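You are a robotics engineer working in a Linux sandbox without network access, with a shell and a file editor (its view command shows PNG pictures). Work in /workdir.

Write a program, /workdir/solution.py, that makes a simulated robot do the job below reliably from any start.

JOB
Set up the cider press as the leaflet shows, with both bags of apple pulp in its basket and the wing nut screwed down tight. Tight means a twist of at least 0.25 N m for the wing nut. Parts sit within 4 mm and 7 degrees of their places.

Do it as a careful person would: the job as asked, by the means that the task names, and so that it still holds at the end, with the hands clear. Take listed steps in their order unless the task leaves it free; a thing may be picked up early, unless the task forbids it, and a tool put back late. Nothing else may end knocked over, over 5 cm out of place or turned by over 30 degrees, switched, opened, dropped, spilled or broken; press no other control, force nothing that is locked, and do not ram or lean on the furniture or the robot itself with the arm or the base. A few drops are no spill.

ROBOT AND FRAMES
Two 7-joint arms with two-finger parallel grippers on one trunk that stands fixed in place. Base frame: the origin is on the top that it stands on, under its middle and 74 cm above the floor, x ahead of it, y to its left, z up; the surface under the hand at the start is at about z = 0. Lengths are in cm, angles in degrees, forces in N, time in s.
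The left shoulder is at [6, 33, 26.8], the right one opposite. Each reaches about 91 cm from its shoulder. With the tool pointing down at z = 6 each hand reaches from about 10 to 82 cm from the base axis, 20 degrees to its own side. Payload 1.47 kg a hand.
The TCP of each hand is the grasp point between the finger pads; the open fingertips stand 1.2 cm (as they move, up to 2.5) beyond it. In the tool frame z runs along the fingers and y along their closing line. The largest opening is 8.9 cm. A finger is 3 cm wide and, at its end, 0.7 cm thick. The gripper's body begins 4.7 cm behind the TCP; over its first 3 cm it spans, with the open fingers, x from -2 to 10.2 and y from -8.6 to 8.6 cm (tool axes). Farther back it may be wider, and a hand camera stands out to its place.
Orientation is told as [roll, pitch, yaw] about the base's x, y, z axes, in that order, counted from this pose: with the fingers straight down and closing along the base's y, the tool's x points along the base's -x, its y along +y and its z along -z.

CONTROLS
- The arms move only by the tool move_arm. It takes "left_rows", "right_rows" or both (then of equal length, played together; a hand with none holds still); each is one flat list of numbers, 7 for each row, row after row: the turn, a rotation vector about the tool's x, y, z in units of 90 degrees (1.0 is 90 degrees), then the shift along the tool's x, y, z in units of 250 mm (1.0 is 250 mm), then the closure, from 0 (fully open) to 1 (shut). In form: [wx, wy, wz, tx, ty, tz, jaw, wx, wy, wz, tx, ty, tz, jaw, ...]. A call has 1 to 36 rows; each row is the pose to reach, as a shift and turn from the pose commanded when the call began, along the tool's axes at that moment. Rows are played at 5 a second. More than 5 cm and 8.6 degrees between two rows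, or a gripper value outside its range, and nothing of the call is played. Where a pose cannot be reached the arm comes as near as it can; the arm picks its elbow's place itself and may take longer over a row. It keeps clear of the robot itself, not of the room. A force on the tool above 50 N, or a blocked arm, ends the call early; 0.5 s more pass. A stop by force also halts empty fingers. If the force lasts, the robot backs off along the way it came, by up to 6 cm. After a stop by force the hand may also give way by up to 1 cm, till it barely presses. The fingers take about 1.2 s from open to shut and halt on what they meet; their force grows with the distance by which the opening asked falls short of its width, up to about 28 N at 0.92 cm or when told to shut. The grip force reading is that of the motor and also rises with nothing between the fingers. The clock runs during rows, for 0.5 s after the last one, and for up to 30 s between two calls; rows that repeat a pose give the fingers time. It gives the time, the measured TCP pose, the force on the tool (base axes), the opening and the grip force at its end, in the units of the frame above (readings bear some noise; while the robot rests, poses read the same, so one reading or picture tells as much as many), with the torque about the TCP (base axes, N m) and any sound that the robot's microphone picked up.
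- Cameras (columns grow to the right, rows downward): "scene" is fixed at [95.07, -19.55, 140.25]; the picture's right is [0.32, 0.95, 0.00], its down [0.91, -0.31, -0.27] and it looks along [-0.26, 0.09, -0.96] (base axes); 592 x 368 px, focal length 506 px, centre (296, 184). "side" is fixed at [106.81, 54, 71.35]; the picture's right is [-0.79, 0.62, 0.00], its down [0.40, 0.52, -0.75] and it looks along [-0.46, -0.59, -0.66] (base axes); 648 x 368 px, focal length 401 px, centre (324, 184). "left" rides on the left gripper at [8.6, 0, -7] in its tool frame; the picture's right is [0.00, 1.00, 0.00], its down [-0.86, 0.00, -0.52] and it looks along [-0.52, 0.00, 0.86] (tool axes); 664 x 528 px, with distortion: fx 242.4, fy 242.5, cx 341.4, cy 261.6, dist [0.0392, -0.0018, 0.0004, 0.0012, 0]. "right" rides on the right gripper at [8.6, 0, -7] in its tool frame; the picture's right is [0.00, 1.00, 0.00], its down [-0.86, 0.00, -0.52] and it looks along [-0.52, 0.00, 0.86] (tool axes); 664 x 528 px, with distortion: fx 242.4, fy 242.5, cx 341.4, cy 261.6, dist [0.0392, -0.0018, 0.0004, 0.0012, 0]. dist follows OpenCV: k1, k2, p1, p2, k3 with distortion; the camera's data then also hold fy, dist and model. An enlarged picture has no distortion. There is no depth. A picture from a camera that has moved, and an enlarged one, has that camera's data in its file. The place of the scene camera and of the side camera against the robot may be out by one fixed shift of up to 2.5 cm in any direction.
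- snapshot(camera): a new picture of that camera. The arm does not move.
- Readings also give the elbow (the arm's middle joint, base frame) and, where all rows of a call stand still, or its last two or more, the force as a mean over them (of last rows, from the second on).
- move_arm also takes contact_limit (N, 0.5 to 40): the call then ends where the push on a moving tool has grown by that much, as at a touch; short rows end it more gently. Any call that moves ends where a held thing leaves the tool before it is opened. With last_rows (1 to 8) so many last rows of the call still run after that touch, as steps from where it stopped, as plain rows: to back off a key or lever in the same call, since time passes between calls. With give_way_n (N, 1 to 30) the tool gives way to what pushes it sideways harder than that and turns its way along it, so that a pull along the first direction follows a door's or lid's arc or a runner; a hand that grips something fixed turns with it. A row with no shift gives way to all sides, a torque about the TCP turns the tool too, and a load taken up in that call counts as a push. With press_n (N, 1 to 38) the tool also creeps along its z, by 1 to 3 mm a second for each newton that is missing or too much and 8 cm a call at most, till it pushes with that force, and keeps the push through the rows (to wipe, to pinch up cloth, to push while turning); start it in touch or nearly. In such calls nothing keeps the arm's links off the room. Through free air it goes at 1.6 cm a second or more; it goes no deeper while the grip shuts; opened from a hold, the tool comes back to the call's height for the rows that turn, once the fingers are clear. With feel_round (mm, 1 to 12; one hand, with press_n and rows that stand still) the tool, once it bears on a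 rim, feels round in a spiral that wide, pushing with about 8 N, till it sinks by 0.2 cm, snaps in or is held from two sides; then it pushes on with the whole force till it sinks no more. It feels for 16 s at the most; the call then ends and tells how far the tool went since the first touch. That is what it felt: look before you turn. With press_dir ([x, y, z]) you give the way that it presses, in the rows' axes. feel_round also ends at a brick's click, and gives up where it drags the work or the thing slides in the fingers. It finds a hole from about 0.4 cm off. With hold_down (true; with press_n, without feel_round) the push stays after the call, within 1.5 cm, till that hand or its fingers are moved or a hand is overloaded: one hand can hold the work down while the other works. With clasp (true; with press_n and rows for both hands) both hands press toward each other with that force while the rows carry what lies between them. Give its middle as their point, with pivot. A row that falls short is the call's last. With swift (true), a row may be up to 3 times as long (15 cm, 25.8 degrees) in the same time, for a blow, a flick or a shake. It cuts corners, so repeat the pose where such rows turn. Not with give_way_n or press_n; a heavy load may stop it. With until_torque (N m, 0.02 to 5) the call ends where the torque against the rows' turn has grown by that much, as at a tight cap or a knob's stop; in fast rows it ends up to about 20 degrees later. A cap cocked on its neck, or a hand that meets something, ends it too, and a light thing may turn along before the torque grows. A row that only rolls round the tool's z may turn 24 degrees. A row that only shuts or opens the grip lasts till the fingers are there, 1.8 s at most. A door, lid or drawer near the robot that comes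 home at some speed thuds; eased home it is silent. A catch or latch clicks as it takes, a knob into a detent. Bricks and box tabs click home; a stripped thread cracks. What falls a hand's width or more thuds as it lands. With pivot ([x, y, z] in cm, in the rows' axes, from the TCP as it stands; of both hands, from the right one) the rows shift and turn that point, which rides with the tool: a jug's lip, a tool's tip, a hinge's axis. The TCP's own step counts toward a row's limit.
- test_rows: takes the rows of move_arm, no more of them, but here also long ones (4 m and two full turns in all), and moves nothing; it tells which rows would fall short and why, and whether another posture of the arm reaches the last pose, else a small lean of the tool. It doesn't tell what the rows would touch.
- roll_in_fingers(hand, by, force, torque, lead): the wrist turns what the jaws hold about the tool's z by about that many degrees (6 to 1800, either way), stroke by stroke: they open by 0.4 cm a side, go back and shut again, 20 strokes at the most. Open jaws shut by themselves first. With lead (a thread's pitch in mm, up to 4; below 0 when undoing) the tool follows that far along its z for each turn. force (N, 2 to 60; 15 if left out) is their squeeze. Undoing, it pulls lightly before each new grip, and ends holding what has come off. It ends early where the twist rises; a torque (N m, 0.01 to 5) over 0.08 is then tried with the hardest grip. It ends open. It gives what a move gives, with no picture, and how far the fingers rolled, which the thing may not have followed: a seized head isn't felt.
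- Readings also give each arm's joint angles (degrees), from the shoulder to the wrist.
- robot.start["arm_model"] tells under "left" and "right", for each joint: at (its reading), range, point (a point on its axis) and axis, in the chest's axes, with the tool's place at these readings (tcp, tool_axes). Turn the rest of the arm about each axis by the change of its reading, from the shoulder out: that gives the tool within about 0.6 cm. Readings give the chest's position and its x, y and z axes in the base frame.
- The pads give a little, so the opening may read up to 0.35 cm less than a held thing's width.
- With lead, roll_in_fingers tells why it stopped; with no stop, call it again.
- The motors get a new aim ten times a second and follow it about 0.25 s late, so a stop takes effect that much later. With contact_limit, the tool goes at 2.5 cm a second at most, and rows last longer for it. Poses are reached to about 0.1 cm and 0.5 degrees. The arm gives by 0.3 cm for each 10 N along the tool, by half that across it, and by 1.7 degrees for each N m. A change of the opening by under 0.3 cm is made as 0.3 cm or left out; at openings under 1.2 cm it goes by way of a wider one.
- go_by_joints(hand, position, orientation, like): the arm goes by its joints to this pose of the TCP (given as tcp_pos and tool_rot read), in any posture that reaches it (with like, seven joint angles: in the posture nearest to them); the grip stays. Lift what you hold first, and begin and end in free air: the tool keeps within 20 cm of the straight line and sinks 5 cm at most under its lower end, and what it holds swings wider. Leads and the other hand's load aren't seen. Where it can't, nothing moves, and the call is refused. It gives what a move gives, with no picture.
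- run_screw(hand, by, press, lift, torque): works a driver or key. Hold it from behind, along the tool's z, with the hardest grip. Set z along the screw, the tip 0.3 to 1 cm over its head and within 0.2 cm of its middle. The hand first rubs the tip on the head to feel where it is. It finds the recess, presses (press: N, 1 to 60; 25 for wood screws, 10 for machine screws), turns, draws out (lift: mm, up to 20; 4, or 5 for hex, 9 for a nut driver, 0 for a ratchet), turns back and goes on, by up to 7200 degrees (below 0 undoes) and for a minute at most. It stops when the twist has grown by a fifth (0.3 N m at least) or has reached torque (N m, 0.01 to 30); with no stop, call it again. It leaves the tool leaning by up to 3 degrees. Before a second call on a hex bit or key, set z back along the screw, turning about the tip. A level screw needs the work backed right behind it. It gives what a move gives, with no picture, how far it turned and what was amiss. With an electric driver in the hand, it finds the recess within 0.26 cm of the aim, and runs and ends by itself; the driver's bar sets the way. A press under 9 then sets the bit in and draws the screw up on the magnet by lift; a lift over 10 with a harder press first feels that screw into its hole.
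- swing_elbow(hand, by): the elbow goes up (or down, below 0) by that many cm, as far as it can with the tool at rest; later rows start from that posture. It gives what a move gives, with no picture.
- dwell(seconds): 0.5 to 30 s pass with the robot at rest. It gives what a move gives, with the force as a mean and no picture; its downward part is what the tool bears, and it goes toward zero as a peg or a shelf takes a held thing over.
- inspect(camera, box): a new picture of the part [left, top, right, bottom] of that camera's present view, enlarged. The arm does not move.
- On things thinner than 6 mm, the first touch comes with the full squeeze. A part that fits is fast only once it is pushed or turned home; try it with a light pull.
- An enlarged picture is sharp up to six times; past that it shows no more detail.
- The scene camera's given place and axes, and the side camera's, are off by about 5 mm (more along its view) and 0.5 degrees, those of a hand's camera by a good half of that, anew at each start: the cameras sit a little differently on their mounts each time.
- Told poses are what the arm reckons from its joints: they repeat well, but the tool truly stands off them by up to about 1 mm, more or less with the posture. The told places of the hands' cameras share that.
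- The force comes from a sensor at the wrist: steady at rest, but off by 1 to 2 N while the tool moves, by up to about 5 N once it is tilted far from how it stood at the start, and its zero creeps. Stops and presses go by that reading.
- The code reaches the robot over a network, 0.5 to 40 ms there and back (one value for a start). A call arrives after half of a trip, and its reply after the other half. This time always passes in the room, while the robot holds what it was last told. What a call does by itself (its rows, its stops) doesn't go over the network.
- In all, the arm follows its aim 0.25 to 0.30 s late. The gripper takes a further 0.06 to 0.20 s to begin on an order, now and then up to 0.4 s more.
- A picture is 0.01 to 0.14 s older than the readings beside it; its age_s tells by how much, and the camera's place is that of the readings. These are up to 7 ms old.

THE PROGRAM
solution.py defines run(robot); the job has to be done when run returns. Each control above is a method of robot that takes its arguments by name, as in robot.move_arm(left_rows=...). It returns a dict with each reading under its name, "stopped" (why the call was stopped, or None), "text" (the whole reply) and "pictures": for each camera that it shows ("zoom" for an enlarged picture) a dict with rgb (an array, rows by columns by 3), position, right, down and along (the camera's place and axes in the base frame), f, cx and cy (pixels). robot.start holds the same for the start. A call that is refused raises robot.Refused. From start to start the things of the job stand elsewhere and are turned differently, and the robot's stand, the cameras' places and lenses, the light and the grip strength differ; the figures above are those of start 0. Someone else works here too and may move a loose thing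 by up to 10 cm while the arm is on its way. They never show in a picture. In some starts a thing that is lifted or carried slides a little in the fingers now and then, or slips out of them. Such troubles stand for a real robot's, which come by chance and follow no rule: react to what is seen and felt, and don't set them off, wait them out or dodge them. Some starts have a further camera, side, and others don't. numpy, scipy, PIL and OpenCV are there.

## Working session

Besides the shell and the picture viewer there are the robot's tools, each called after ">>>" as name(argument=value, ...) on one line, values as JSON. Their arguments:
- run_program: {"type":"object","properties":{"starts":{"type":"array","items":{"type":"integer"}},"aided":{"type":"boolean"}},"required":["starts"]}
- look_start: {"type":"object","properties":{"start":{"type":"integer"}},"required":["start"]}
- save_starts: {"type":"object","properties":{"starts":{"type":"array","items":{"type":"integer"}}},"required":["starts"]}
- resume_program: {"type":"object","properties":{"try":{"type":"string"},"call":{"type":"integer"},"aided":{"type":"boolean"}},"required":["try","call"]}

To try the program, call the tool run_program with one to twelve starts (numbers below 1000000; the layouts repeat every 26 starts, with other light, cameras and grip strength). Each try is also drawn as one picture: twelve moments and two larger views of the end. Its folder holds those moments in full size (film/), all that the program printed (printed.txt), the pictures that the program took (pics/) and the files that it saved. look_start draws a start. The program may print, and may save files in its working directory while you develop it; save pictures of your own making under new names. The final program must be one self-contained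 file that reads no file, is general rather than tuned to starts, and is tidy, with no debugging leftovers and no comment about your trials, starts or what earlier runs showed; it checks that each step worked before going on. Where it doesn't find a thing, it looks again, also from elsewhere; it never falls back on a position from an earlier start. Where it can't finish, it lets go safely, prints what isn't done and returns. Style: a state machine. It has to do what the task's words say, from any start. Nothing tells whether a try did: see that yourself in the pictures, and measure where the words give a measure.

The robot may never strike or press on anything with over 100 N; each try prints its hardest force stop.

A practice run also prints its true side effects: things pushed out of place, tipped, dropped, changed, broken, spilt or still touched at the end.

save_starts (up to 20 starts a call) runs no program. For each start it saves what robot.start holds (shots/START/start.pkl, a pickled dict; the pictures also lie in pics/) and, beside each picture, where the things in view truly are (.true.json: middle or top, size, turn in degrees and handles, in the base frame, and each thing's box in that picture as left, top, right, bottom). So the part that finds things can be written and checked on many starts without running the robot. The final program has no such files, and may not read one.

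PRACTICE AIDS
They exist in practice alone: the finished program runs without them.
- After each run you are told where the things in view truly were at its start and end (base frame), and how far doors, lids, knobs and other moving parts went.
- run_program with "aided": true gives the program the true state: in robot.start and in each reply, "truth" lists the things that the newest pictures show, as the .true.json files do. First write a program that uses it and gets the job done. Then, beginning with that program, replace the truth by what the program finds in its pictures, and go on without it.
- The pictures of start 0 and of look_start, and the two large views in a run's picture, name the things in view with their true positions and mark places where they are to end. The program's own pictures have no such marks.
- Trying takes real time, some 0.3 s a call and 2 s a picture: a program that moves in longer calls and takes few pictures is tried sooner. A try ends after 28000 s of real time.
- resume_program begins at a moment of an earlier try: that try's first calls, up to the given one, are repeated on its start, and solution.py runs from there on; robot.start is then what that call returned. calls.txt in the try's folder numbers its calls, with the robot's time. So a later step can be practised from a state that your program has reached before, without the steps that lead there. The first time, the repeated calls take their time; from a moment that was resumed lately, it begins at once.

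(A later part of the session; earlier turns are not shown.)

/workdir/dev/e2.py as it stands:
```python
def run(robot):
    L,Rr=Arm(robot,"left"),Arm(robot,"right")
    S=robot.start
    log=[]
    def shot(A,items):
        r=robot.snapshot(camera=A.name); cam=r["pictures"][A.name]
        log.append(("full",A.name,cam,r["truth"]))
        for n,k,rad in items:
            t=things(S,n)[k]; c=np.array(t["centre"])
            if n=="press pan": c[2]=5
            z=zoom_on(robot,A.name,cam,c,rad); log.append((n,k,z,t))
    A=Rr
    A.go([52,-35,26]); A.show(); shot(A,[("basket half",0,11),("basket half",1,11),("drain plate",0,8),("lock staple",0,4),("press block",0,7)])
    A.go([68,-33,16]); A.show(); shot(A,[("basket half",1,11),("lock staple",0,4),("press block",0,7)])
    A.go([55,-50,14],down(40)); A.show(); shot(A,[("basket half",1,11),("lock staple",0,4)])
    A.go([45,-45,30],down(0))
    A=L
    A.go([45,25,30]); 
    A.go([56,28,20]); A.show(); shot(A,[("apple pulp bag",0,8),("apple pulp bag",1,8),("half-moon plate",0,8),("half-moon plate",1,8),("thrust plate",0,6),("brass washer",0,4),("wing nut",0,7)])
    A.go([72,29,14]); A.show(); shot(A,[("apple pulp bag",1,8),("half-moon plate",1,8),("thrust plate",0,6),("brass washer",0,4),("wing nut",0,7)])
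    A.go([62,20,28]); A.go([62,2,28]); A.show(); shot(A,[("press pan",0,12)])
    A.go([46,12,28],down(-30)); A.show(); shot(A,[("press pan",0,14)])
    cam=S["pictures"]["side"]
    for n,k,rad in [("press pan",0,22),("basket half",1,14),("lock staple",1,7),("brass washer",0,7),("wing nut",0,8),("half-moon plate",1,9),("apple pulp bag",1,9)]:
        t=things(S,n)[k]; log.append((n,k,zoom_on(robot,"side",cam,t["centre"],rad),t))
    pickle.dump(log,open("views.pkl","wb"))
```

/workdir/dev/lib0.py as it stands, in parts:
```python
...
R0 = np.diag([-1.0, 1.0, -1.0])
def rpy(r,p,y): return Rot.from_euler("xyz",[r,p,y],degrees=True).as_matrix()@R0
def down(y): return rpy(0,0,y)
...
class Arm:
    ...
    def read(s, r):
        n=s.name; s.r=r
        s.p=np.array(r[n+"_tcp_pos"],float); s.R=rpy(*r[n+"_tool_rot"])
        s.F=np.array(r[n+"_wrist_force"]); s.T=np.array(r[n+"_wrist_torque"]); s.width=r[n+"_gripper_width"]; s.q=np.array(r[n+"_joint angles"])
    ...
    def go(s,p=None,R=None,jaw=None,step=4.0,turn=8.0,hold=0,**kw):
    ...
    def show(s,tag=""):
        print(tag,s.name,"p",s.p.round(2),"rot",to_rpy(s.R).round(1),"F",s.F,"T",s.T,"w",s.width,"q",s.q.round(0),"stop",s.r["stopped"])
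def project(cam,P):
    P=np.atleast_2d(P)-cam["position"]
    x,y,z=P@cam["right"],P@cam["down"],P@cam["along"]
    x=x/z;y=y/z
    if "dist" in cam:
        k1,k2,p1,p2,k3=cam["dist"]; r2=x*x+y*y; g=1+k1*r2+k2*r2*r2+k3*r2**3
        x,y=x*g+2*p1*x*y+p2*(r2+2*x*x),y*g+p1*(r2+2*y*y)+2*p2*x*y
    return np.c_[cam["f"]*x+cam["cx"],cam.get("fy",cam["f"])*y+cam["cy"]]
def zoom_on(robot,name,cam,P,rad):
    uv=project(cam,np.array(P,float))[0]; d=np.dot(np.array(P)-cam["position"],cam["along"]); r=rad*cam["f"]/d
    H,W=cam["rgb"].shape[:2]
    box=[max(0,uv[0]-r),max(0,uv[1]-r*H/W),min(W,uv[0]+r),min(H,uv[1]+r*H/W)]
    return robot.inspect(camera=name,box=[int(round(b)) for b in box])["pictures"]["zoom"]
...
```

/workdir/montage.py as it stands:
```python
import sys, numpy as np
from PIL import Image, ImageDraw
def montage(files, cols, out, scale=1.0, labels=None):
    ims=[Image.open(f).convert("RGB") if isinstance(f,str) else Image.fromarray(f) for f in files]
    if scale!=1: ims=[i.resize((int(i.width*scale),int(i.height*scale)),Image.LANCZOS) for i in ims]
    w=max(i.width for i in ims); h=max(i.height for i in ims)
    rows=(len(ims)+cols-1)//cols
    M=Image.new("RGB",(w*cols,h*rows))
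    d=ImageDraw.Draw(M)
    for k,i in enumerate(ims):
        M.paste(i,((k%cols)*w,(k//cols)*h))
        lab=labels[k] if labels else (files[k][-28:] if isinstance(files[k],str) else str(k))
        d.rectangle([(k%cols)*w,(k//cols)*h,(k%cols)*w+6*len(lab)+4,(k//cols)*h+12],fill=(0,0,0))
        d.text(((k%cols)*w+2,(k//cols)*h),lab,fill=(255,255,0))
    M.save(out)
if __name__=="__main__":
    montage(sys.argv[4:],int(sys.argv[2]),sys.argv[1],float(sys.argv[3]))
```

>>> run_program(starts=[10], aided=true)

```text
start 10: the program crashed; ended at 14 s after 30 calls; force stops 0; side effects: none; picture: runs/004_start10/film.png
truly, at the start (base frame, cm): press pan middle [54.5, 1.7, 11.1], turned 92.0 degrees; drain plate middle [40.7, -19.7, 1.6], turned 93.0 degrees; basket half middle [40.6, -35.4, 5.4], turned 93.0 degrees; lock staple middle [62.0, -38.0, 2.7], turned 93.0 degrees; apple pulp bag middle [44.6, 22.0, 3.9], turned 90.0 degrees; half-moon plate middle [44.1, 38.0, 1.8], turned 90.0 degrees; press block middle [56.9, -21.8, 1.7], turned 93.0 degrees; basket half middle [51.1, -34.8, 5.4], turned 93.0 degrees; lock staple middle [61.6, -31.0, 2.7], turned 93.0 degrees; apple pulp bag middle [54.1, 22.0, 3.9], turned 90.0 degrees; half-moon plate middle [53.1, 38.0, 1.8], turned 90.0 degrees; press block middle [56.5, -15.8, 1.7], turned 93.0 degrees; thrust plate middle [64.8, 20.5, 1.4], turned 90.0 degrees; brass washer middle [64.8, 29.5, 1.4], turned 90.0 degrees; wing nut middle [64.5, 39.5, 2.0], turned 90.0 degrees; press leaflet middle [19.9, 5.7, 13.3], turned 87.0 degrees
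truly, at the end (base frame, cm): press pan middle [54.5, 1.7, 11.1], turned 92.0 degrees; drain plate middle [40.7, -19.7, 1.6], turned 93.0 degrees; basket half middle [40.6, -35.4, 5.4], turned 93.0 degrees; lock staple middle [62.0, -38.0, 2.7], turned 93.0 degrees; apple pulp bag middle [44.6, 22.0, 3.9], turned 90.0 degrees; half-moon plate middle [44.1, 38.0, 1.8], turned 90.0 degrees; press block middle [56.9, -21.8, 1.7], turned 93.0 degrees; basket half middle [51.1, -34.8, 5.4], turned 93.0 degrees; lock staple middle [61.6, -31.0, 2.7], turned 93.0 degrees; apple pulp bag middle [54.1, 22.0, 3.9], turned 90.0 degrees; half-moon plate middle [53.1, 38.0, 1.8], turned 90.0 degrees; press block middle [56.5, -15.8, 1.7], turned 93.0 degrees; thrust plate middle [64.8, 20.5, 1.4], turned 90.0 degrees; brass washer middle [64.8, 29.5, 1.4], turned 90.0 degrees; wing nut middle [64.5, 39.5, 2.0], turned 90.0 degrees; pulp tray middle [55.0, 30.5, 0.6], turned 90.0 degrees
 right p [ 52.02 -34.99  25.99] rot [0.1 0.2 0. ] F [ 0.2 -0.1  0.2] T [ 0.01  0.02 -0.01] w 8.88 q [  71.   -9.  -70.  115.   -9.   69. -176.] stop None
 right p [ 68.03 -32.99  16.06] rot [0.  0.1 0. ] F [ 0.  -0.2 -0.1] T [0.03 0.   0.  ] w 8.88 q [ 143.  -45. -126.   81.  -37.   72. -160.] stop None
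 right p [ 59.35 -44.39  14.58] rot [-0.1  0.1 26.6] F [ 0.1 -0.1  0. ] T [0.01 0.   0.  ] w 8.88 q [ 111.  -90.  -72.  100.  -86.  107. -175.] stop None
 left p [56.   28.02 20.  ] rot [0.  0.1 0. ] F [-0.2  0.2  0.1] T [-0.03 -0.03  0.  ] w 8.88 q [  15.    8.   -9.  112.    1.   60. -175.] stop None
 left p [72.01 29.06 14.07] rot [0.  0.1 0. ] F [ 0.1 -0.1  0.3] T [0.01 0.   0.  ] w 8.88 q [   2.   43.    2.   69.   -2.   68. -176.] stop None
Traceback (most recent call last):
  File "solution.py", line 74, in run
    A.go([72,29,14]); A.show(); shot(A,[("apple pulp bag",1,8),("half-moon plate",1,8),("thrust plate",0,6),("brass washer",0,4),("wing nut",0,7)])
                                ~~~~^^^^^^^^^^^^^^^^^^^^^^^^^^^^^^^^^^^^^^^^^^^^^^^^^^^^^^^^^^^^^^^^^^^^^^^^^^^^^^^^^^^^^^^^^^^^^^^^^^^^^^^^^^^^^^^
  File "solution.py", line 65, in shot
    z=zoom_on(robot,A.name,cam,c,rad); log.append((n,k,z,t))
  File "solution.py", line 53, in zoom_on
    return robot.inspect(camera=name,box=[int(round(b)) for b in box])["pictures"]["zoom"]
           ~~~~~~~~~~~~~^^^^^^^^^^^^^^^^^^^^^^^^^^^^^^^^^^^^^^^^^^^^^^
Refused: -35 is not a number from 0 to 528
```

```bash
cd /workdir; python3 - <<'EOF'
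s=open("dev/lib0.py").read()
s=s.replace("    return robot.inspect(camera=name,box","    if box[2]-box[0]<8 or box[3]-box[1]<8: return None\n    return robot.inspect(camera=name,box")
open("dev/lib0.py","w").write(s)
s=open("dev/e2.py").read()
s=s.replace("A.go([55,-50,14],down(40))","A.go([58,-22,20],down(-60))").replace("A.go([46,12,28],down(-30))","A.go([52,-8,28],down(50))")
s=s.replace("    cam=S[","    A.go([45,35,35],down(0))\n    cam=S[")
open("dev/e2.py","w").write(s)
EOF
cat dev/lib0.py dev/e2.py > solution.py
```

```text
(no output)
```

>>> run_program(starts=[10], aided=true)

```text
start 10: the program ran to its end; ended at 24 s after 47 calls; force stops 0; side effects: none; picture: runs/005_start10/film.png
truly, at the start (base frame, cm): press pan middle [54.5, 1.7, 11.1], turned 92.0 degrees; drain plate middle [40.7, -19.7, 1.6], turned 93.0 degrees; basket half middle [40.6, -35.4, 5.4], turned 93.0 degrees; lock staple middle [62.0, -38.0, 2.7], turned 93.0 degrees; apple pulp bag middle [44.6, 22.0, 3.9], turned 90.0 degrees; half-moon plate middle [44.1, 38.0, 1.8], turned 90.0 degrees; press block middle [56.9, -21.8, 1.7], turned 93.0 degrees; basket half middle [51.1, -34.8, 5.4], turned 93.0 degrees; lock staple middle [61.6, -31.0, 2.7], turned 93.0 degrees; apple pulp bag middle [54.1, 22.0, 3.9], turned 90.0 degrees; half-moon plate middle [53.1, 38.0, 1.8], turned 90.0 degrees; press block middle [56.5, -15.8, 1.7], turned 93.0 degrees; thrust plate middle [64.8, 20.5, 1.4], turned 90.0 degrees; brass washer middle [64.8, 29.5, 1.4], turned 90.0 degrees; wing nut middle [64.5, 39.5, 2.0], turned 90.0 degrees; press leaflet middle [19.9, 5.7, 13.3], turned 87.0 degrees
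truly, at the end (base frame, cm): press pan middle [54.5, 1.7, 11.1], turned 92.0 degrees; drain plate middle [40.7, -19.7, 1.6], turned 93.0 degrees; basket half middle [40.6, -35.4, 5.4], turned 93.0 degrees; lock staple middle [62.0, -38.0, 2.7], turned 93.0 degrees; apple pulp bag middle [44.6, 22.0, 3.9], turned 90.0 degrees; half-moon plate middle [44.1, 38.0, 1.8], turned 90.0 degrees; press block middle [56.9, -21.8, 1.7], turned 93.0 degrees; basket half middle [51.1, -34.8, 5.4], turned 93.0 degrees; lock staple middle [61.6, -31.0, 2.7], turned 93.0 degrees; apple pulp bag middle [54.1, 22.0, 3.9], turned 90.0 degrees; half-moon plate middle [53.1, 38.0, 1.8], turned 90.0 degrees; press block middle [56.5, -15.8, 1.7], turned 93.0 degrees; thrust plate middle [64.8, 20.5, 1.4], turned 90.0 degrees; brass washer middle [64.8, 29.5, 1.4], turned 90.0 degrees; wing nut middle [64.5, 39.5, 2.0], turned 90.0 degrees; yellow t-shirt middle [39.0, -60.2, 2.2], its own corners (two of the hem, then the upper outer ends) [[36.6, -55.2, 0.3], [39.6, -60.6, 0.2], [32.8, -63.4, 0.1], [50.5, -55.8, 0.2]], the middle of its top edge [42.5, -64.7, 0.2], 22% lying open
 right p [ 52.06 -35.07  26.  ] rot [0.1 0.2 0. ] F [ 0.2 -0.1  0.2] T [0.   0.01 0.  ] w 8.88 q [  72.   -9.  -71.  114.   -9.   69. -176.] stop None
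 right p [ 67.97 -32.98  15.91] rot [0.  0.2 0. ] F [ 0.  -0.3 -0.1] T [ 0.04 -0.01  0.  ] w 8.88 q [ 143.  -45. -126.   81.  -37.   72. -160.] stop None
 right p [ 58.04 -21.97  19.98] rot [  0.   -0.2 -60. ] F [0.1 0.1 0. ] T [-0.02  0.01  0.  ] w 8.88 q [ 144.  -21. -125.  105.  -20.   64.  -94.] stop None
 left p [55.98 28.01 19.97] rot [ 0.1  0.1 -0. ] F [0.1 0.3 0. ] T [-0.04  0.02  0.  ] w 8.88 q [  14.    8.   -9.  112.    1.   60. -175.] stop None
 left p [72.08 29.08 14.03] rot [0.  0.1 0. ] F [0.3 0.2 0.1] T [-0.04  0.02 -0.01] w 8.88 q [   2.   44.    2.   69.   -1.   68. -176.] stop None
 left p [62.02  2.04 28.02] rot [0.1 0.  0.1] F [0.1 0.2 0.3] T [-0.04  0.    0.  ] w 8.88 q [  23.   37.   10.   57.   -6.   87. -148.] stop None
 left p [52.   -7.95 28.02] rot [-0.1 -0.2 50. ] F [ 0.  -0.2  0.2] T [ 0.04  0.   -0.01] w 8.88 q [ 38.  30.   6.  68.  -3.  82. -86.] stop None
```

```bash
cd /workdir; d=$(ls -d runs/* | tail -1); ls $d; python3 - <<EOF
import pickle,glob
from montage import montage
f=glob.glob("$d/**/views.pkl",recursive=True)+glob.glob("views.pkl")
log=pickle.load(open(f[0],"rb")); print(f)
pickle.dump(log,open("dev/views10.pkl","wb"))
for i,l in enumerate(log): print(i,l[0],l[1],None if l[2] is None else (l[2]["rgb"].shape,l[2]["f"],l[2]["position"]))
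def m(names,out,cols=3,sc=1):
    idx=[i for i,l in enumerate(log) if l[0] in names and l[2] is not None]
    montage([log[i][2]["rgb"] for i in idx],cols,out,sc,[str(i) for i in idx])
m(["basket half"],"v/a.png"); m(["lock staple","press pan"],"v/b.png",4,0.75); m(["apple pulp bag","half-moon plate"],"v/c.png",4,0.65); m(["drain plate","thrust plate","brass washer","wing nut","press block"],"v/d.png",4,0.65)
EOF
```

```text
calls.txt
film
film.png
pics
printed.txt
solution.py
views.pkl
['runs/005_start10/views.pkl']
0 full right ((528, 664, 3), 242.4, array([ 43.42, -35.08,  32.96]))
1 basket half 0 ((524, 664, 3), 680.0, array([ 43.42, -35.08,  32.96]))
2 basket half 1 ((524, 664, 3), 834.8, array([ 43.42, -35.08,  32.96]))
3 drain plate 0 ((524, 664, 3), 1094.5, array([ 43.42, -35.08,  32.96]))
4 lock staple 0 ((524, 664, 3), 2887.4, array([ 43.42, -35.07,  32.95]))
5 press block 0 ((524, 664, 3), 1594.3, array([ 43.41, -35.07,  32.95]))
6 full right ((528, 664, 3), 242.4, array([ 59.34, -32.99,  22.91]))
7 basket half 1 ((524, 664, 3), 343.2, array([ 59.34, -32.99,  22.92]))
8 lock staple 0 ((524, 664, 3), 1553.1, array([ 59.34, -32.99,  22.92]))
9 press block 0 ((524, 664, 3), 847.2, array([ 59.34, -32.99,  22.92]))
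10 full right ((528, 664, 3), 242.4, array([ 53.7 , -14.46,  26.92]))
11 basket half 1 ((524, 664, 3), 807.9, array([ 53.69, -14.46,  26.92]))
12 lock staple 0 ((524, 664, 3), 2778.4, array([ 53.69, -14.46,  26.92]))
13 full left ((528, 664, 3), 242.4, array([47.24, 28.06, 26.96]))
14 apple pulp bag 0 ((524, 664, 3), 780.8, array([47.24, 28.06, 26.97]))
15 apple pulp bag 1 ((524, 664, 3), 964.7, array([47.24, 28.06, 26.98]))
16 half-moon plate 0 ((524, 664, 3), 861.8, array([47.24, 28.06, 26.98]))
17 half-moon plate 1 ((524, 664, 3), 1019.4, array([47.24, 28.05, 26.98]))
18 thrust plate 0 ((524, 664, 3), 1719.5, array([47.24, 28.05, 26.98]))
19 brass washer 0 ((524, 664, 3), 2542.8, array([47.24, 28.05, 26.98]))
20 wing nut 0 ((524, 664, 3), 1431.0, array([47.24, 28.05, 26.98]))
21 full left ((528, 664, 3), 242.4, array([63.36, 29.15, 21.02]))
22 apple pulp bag 1 None
23 half-moon plate 1 None
24 thrust plate 0 ((524, 664, 3), 982.3, array([63.35, 29.15, 21.01]))
25 brass washer 0 ((524, 664, 3), 1471.7, array([63.35, 29.15, 21.  ]))
26 wing nut 0 ((524, 664, 3), 812.8, array([63.33, 29.15, 20.98]))
27 full left ((528, 664, 3), 242.4, array([53.28,  2.08, 35.01]))
28 press pan 0 ((524, 664, 3), 734.8, array([53.28,  2.08, 35.01]))
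29 full left ((528, 664, 3), 242.4, array([ 46.35, -14.51,  35.  ]))
30 press pan 0 ((524, 664, 3), 817.6, array([ 46.34, -14.51,  35.  ]))
31 press pan 0 ((368, 648, 3), 1468.1, array([90.74, 55.07, 87.88]))
32 basket half 1 ((368, 648, 3), 2872.4, array([90.74, 55.07, 87.88]))
33 lock staple 1 ((368, 648, 3), 5674.8, array([90.74, 55.07, 87.88]))
34 brass washer 0 ((368, 648, 3), 4129.1, array([90.74, 55.07, 87.88]))
35 wing nut 0 ((368, 648, 3), 3388.0, array([90.74, 55.07, 87.88]))
36 half-moon plate 1 ((368, 648, 3), 3146.0, array([90.74, 55.07, 87.88]))
37 apple pulp bag 1 ((368, 648, 3), 3421.6, array([90.74, 55.07, 87.88]))
```

View /workdir/v/a.png

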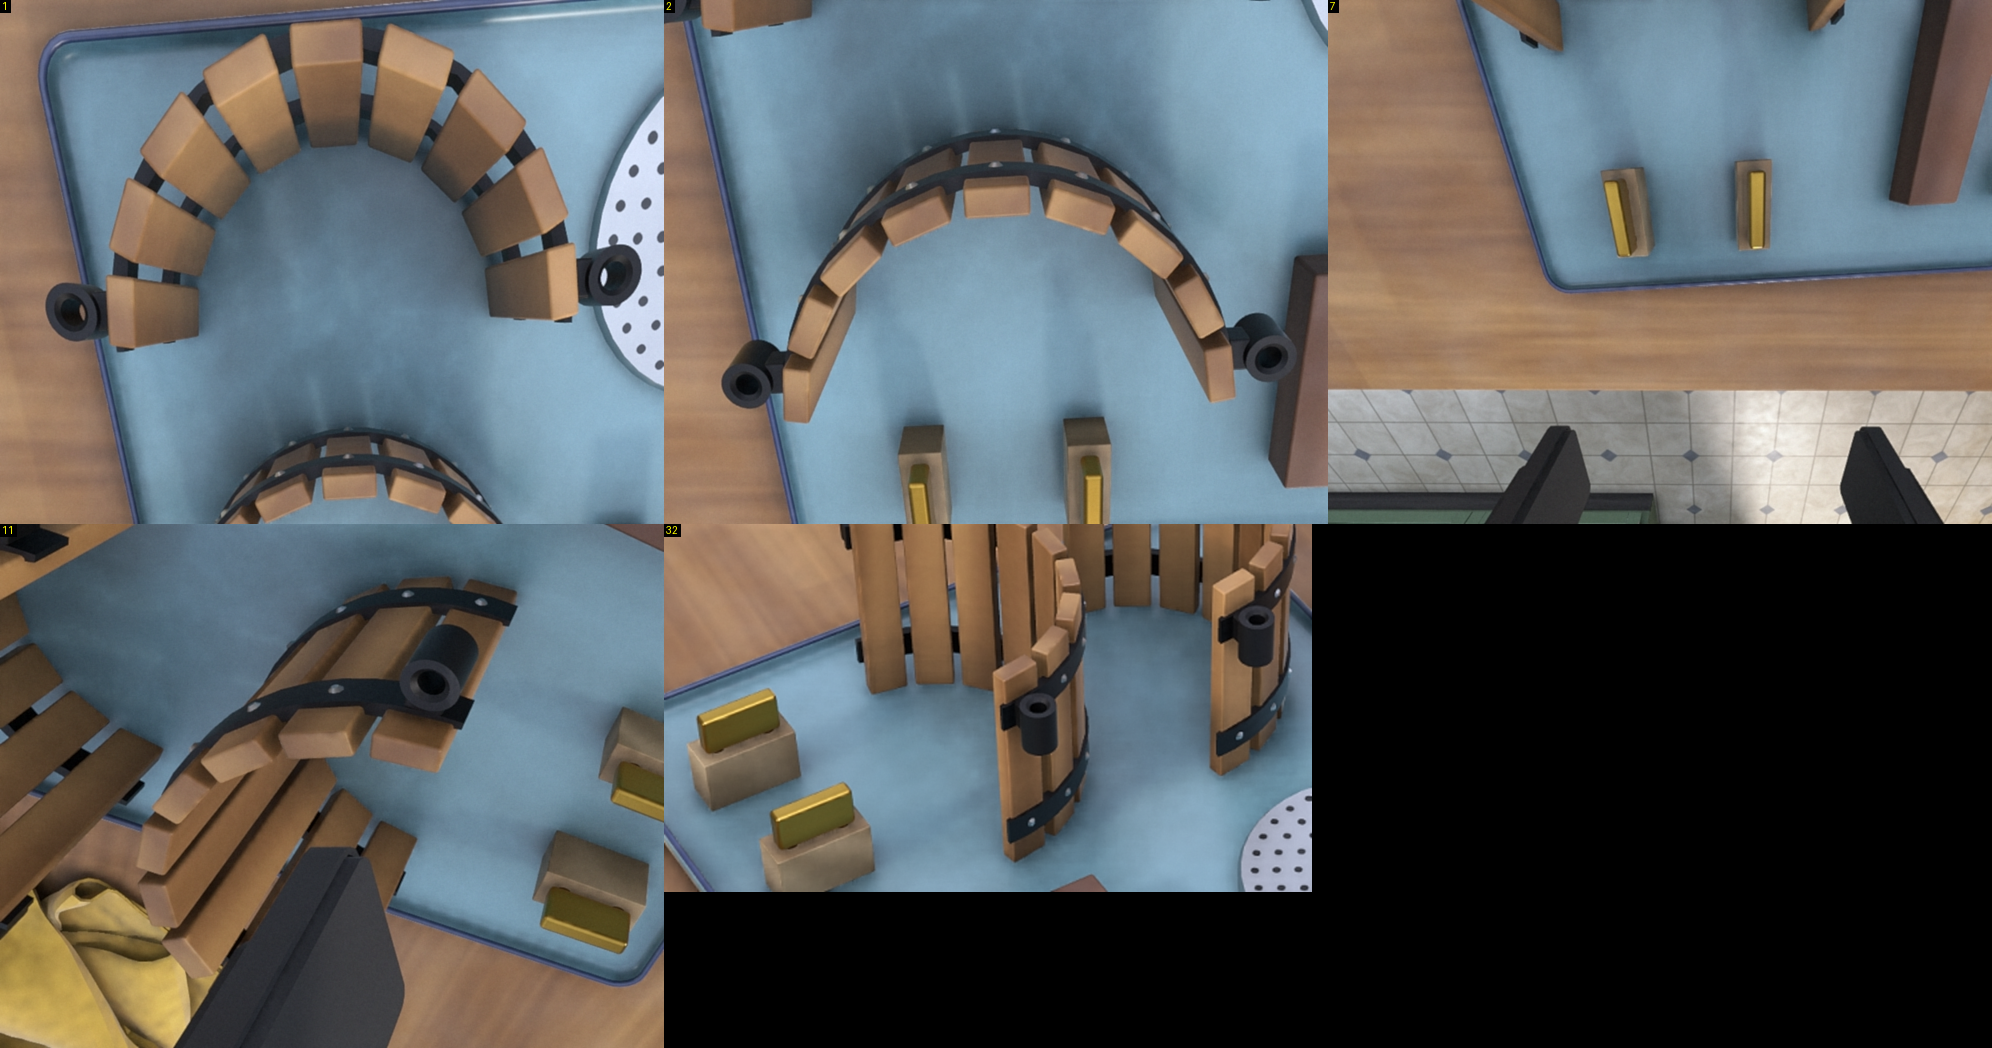

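View /workdir/v/b.png

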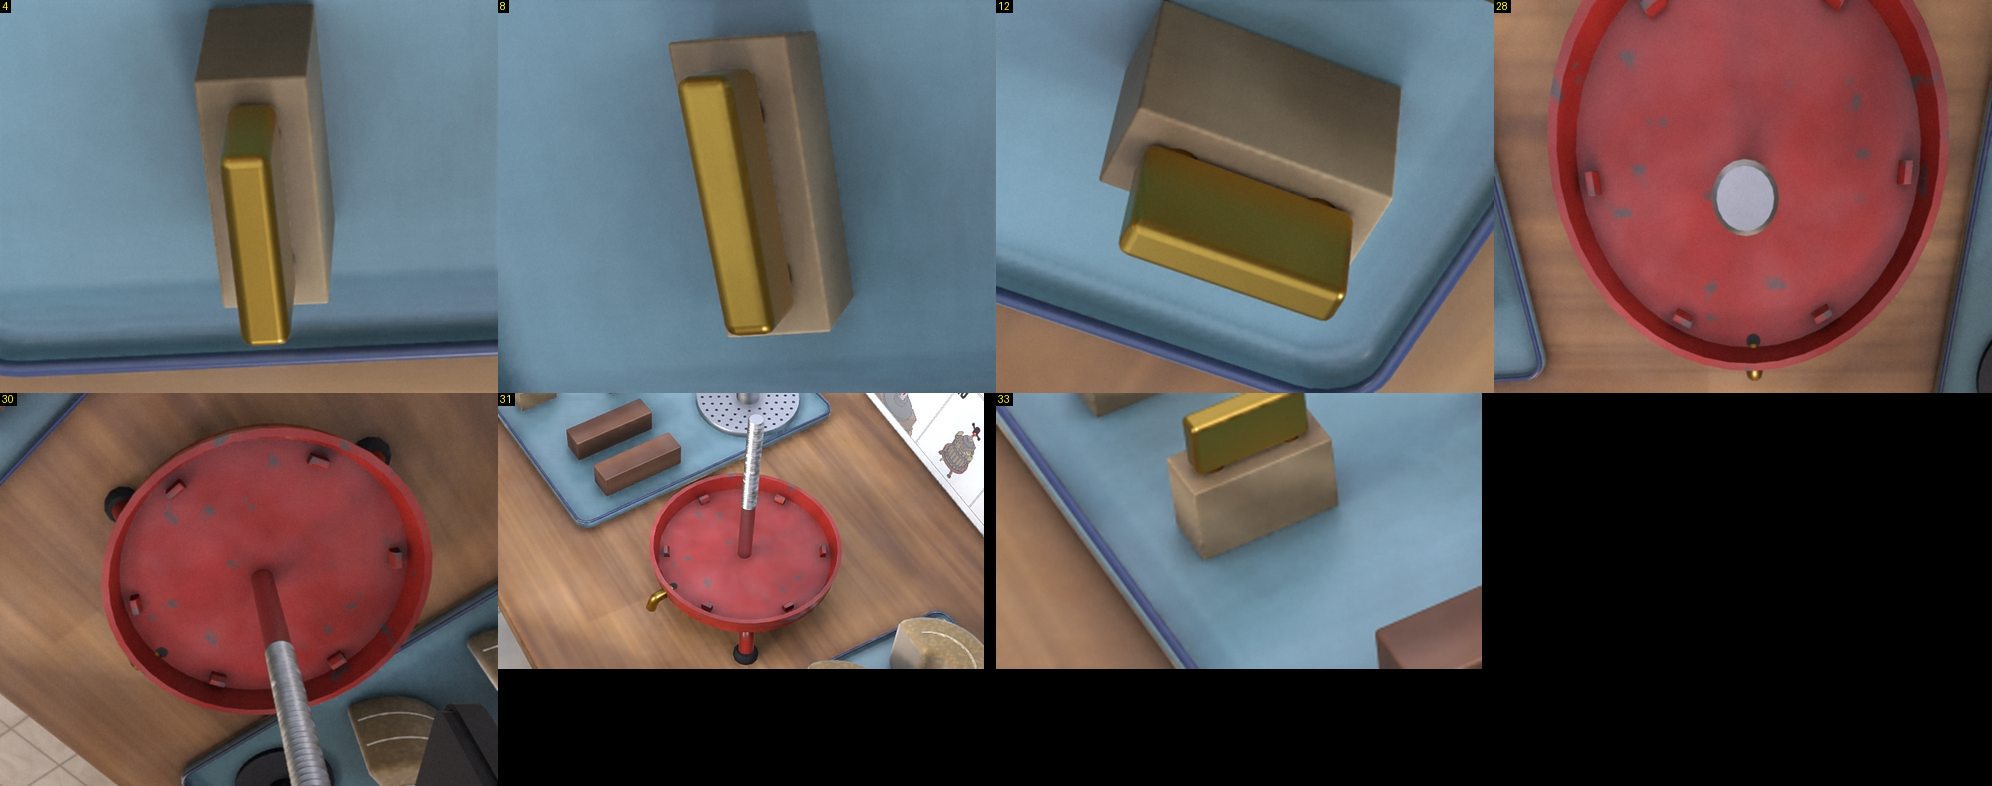

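View /workdir/v/c.png

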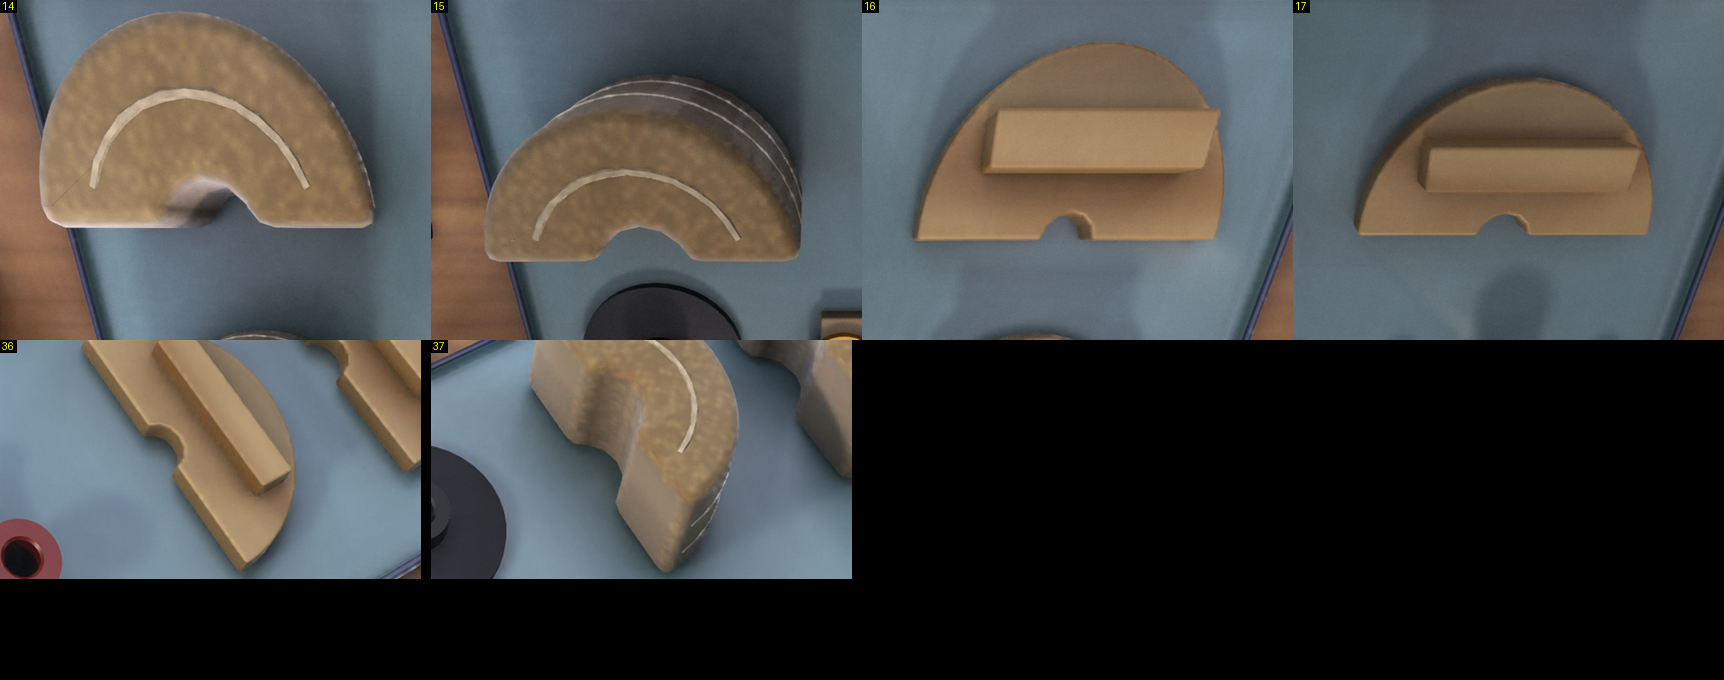

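View /workdir/v/d.png

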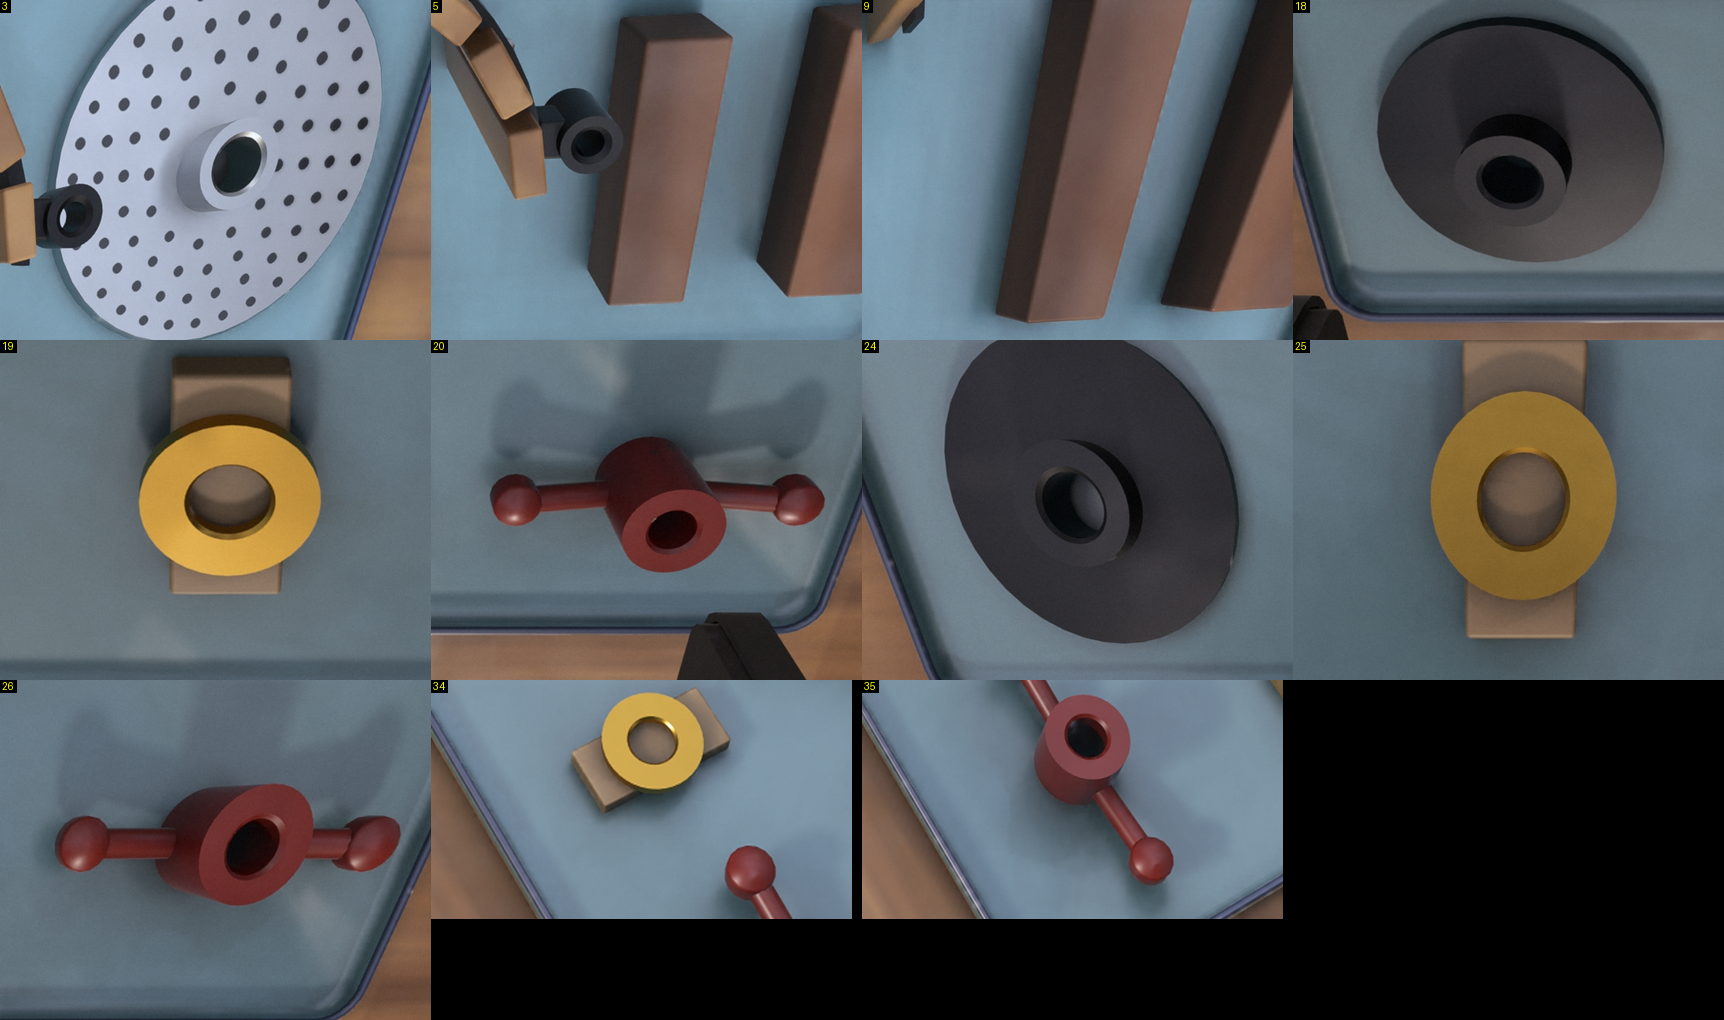

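```bash
cd /workdir; cat > dev/e3.py <<'EOF'
def run(robot):
    L,Rr=Arm(robot,"left"),Arm(robot,"right")
    log=[]
    Rr.go([45,-25,42]); L.go([50,28,42]);
    # left camera looks along -y at the right gripper
    L.go([52,30,36],rpy(-50,0,0)@R0@down(90)); L.show()
    def shot(tag):
        cam=robot.snapshot(camera="left")["pictures"]["left"]
        z=zoom_on(robot,"left",cam,Rr.p+[-2,0,9],17)
        log.append((tag,z,Rr.p.copy(),Rr.R.copy(),Rr.width))
        c2=robot.snapshot(camera="right")["pictures"]["right"]
        log.append((tag+"own",c2,Rr.p.copy(),Rr.R.copy(),Rr.width))
        Rr.show(tag)
    L.go([52,22,36],Rot.from_euler("x",-115,degrees=True).as_matrix()@down(90)); L.show()
    Rr.go([52,-22,34]); shot("side open")
    Rr.go(jaw=0.7,hold=5); shot("side .7")
    Rr.go(R=down(-90),jaw=0,hold=3); shot("front open")
    for j in (0.4,0.55,0.7,0.85,1.0):
        Rr.go(jaw=j,hold=5); shot("front %.2f"%j); print(Rr.r["right_grip_force"])
    pickle.dump(log,open("views.pkl","wb"))
EOF
cat dev/lib0.py dev/e3.py > solution.py
```

```text
(no output)
```

>>> run_program(starts=[10])

```text
start 10: the program ran to its end; ended at 29 s after 36 calls; force stops 0; side effects: none; picture: runs/006_start10/film.png
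truly, at the start (base frame, cm): press pan middle [54.5, 1.7, 11.1], turned 92.0 degrees; drain plate middle [40.7, -19.7, 1.6], turned 93.0 degrees; basket half middle [40.6, -35.4, 5.4], turned 93.0 degrees; lock staple middle [62.0, -38.0, 2.7], turned 93.0 degrees; apple pulp bag middle [44.6, 22.0, 3.9], turned 90.0 degrees; half-moon plate middle [44.1, 38.0, 1.8], turned 90.0 degrees; press block middle [56.9, -21.8, 1.7], turned 93.0 degrees; basket half middle [51.1, -34.8, 5.4], turned 93.0 degrees; lock staple middle [61.6, -31.0, 2.7], turned 93.0 degrees; apple pulp bag middle [54.1, 22.0, 3.9], turned 90.0 degrees; half-moon plate middle [53.1, 38.0, 1.8], turned 90.0 degrees; press block middle [56.5, -15.8, 1.7], turned 93.0 degrees; thrust plate middle [64.8, 20.5, 1.4], turned 90.0 degrees; brass washer middle [64.8, 29.5, 1.4], turned 90.0 degrees; wing nut middle [64.5, 39.5, 2.0], turned 90.0 degrees; press leaflet middle [19.9, 5.7, 13.3], turned 87.0 degrees
truly, at the end (base frame, cm): press pan middle [54.5, 1.7, 11.1], turned 92.0 degrees; drain plate middle [40.7, -19.7, 1.6], turned 93.0 degrees; basket half middle [40.6, -35.4, 5.4], turned 93.0 degrees; lock staple middle [62.0, -38.0, 2.7], turned 93.0 degrees; apple pulp bag middle [44.6, 22.0, 3.9], turned 90.0 degrees; half-moon plate middle [44.1, 38.0, 1.8], turned 90.0 degrees; press block middle [56.9, -21.8, 1.7], turned 93.0 degrees; basket half middle [51.1, -34.8, 5.4], turned 93.0 degrees; lock staple middle [61.6, -31.0, 2.7], turned 93.0 degrees; apple pulp bag middle [54.1, 22.0, 3.9], turned 90.0 degrees; half-moon plate middle [53.1, 38.0, 1.8], turned 90.0 degrees; press block middle [56.5, -15.8, 1.7], turned 93.0 degrees; thrust plate middle [64.8, 20.5, 1.4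], turned 90.0 degrees; brass washer middle [64.8, 29.5, 1.4], turned 90.0 degrees; wing nut middle [64.5, 39.5, 2.0], turned 90.0 degrees; basket tray middle [50.3, -28.7, 1.5], turned 93.0 degrees
 left p [51.98 30.07 36.03] rot [ 0.  50.2 90.2] F [ 0.1  0.3 -0.2] T [-0.01  0.04  0.02] w 8.88 q [  38.    4.  -60.  103.   50.   97. -116.] stop None
 left p [52.06 22.01 35.92] rot [179.7  65.  -90. ] F [ 0.6 -0.6 -0.8] T [ 0.02  0.07 -0.06] w 8.88 q [  19.   27.  -42.  121.  104.  135. -134.] stop None
side open right p [ 51.94 -21.92  34.08] rot [0.  0.1 0. ] F [ 0.4  0.  -0.1] T [0.   0.06 0.  ] w 8.88 q [  58.   -2.  -44.  100.   -1.   82. -166.] stop None
side .7 right p [ 51.94 -21.92  34.08] rot [ 0.1  0.1 -0. ] F [ 0.3  0.  -0.1] T [-0.01  0.05 -0.01] w 2.69 q [  58.   -2.  -44.  100.   -1.   82. -166.] stop None
front open right p [ 52.02 -21.96  34.04] rot [ -0.1   0.  -90.1] F [ 0.1 -0.1 -0.2] T [0.01 0.02 0.  ] w 8.88 q [ 54.  -1. -40. 100.  -1.  82. -76.] stop None
front 0.40 right p [ 52.03 -21.98  33.92] rot [ -0.1   0.  -90.1] F [ 0.1  0.2 -0.1] T [-0.03  0.01 -0.01] w 5.28 q [ 54.  -1. -40. 100.  -1.  81. -76.] stop None
0.1
front 0.55 right p [ 52.01 -21.96  34.01] rot [ -0.1   0.  -90.1] F [ 0.1  0.1 -0.2] T [-0.01  0.02 -0.01] w 4.0 q [ 54.  -1. -40. 100.  -1.  82. -76.] stop None
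0.1
front 0.70 right p [ 52.01 -21.96  34.01] rot [ -0.1   0.  -90.1] F [ 0.1  0.1 -0.3] T [-0.01  0.03 -0.01] w 2.69 q [ 54.  -1. -40. 100.  -1.  82. -76.] stop None
0.0
front 0.85 right p [ 52.01 -21.96  34.01] rot [ -0.1   0.  -90.1] F [ 0.1  0.2 -0.1] T [-0.02  0.02 -0.01] w 1.28 q [ 54.  -1. -40. 100.  -1.  82. -76.] stop None
0.0
front 1.00 right p [ 52.01 -21.96  34.01] rot [ -0.1   0.  -90.1] F [ 0.1  0.1 -0.2] T [-0.01  0.01 -0.01] w 0.0 q [ 54.  -1. -40. 100.  -1.  82. -76.] stop None
22.5
```

```bash
cd /workdir; cat > dev/viz.py <<'EOF'
import sys; sys.path.insert(0,"/workdir"); sys.path.insert(0,"/workdir/dev")
from lib0 import *
from montage import montage
def rectify(cam,o,ex,ey,xr,yr,s,grid=1.0):
    xs=np.arange(xr[0],xr[1],1/s); ys=np.arange(yr[0],yr[1],1/s)
    X,Y=np.meshgrid(xs,ys); P=np.array(o)+X[...,None]*np.array(ex)+Y[...,None]*np.array(ey)
    uv=project(cam,P.reshape(-1,3)).reshape(*X.shape,2).astype(np.float32)-0.5
    im=cv2.remap(cam["rgb"],uv[...,0],uv[...,1],cv2.INTER_CUBIC)
    if grid:
        ov=im.copy()
        for g in np.arange(math.ceil(xr[0]/grid)*grid,xr[1],grid):
            u=int(round((g-xr[0])*s)); cv2.line(ov,(u,0),(u,im.shape[0]),(255,0,255) if abs(g)<1e-6 else (0,255,0),1)
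        for g in np.arange(math.ceil(yr[0]/grid)*grid,yr[1],grid):
            u=int(round((g-yr[0])*s)); cv2.line(ov,(0,u),(im.shape[1],u),(255,0,255) if abs(g)<1e-6 else (0,255,0),1)
        im=cv2.addWeighted(im,0.65,ov,0.35,0)
        for g in np.arange(math.ceil(xr[0]/grid)*grid,xr[1],grid):
            cv2.putText(im,"%g"%g,(int((g-xr[0])*s)+1,im.shape[0]-3),0,0.35,(255,255,0),1)
        for g in np.arange(math.ceil(yr[0]/grid)*grid,yr[1],grid):
            cv2.putText(im,"%g"%g,(1,int((g-yr[0])*s)-1),0,0.35,(255,255,0),1)
    return im
EOF
python3 - <<'EOF'
import sys; sys.path.insert(0,"dev")
from viz import *
log=pickle.load(open("runs/006_start10/views.pkl","rb")); pickle.dump(log,open("dev/gripper.pkl","wb"))
ims=[];lab=[]
for t,c,p,R,w in log:
    if t.endswith("own"): continue
    if t in("side open","side .7"): ims.append(rectify(c,p,R[:,0],R[:,2],(-8,14),(-22,4),24,2)); lab.append(t)
    elif t in ("front open","front 0.55","front 0.85","front 1.00"): ims.append(rectify(c,p,R[:,1],R[:,2],(-11,11),(-22,4),24,2)); lab.append(t)
montage(ims,3,"v/a.png",1,lab)
EOF
```

```text
(no output)
```

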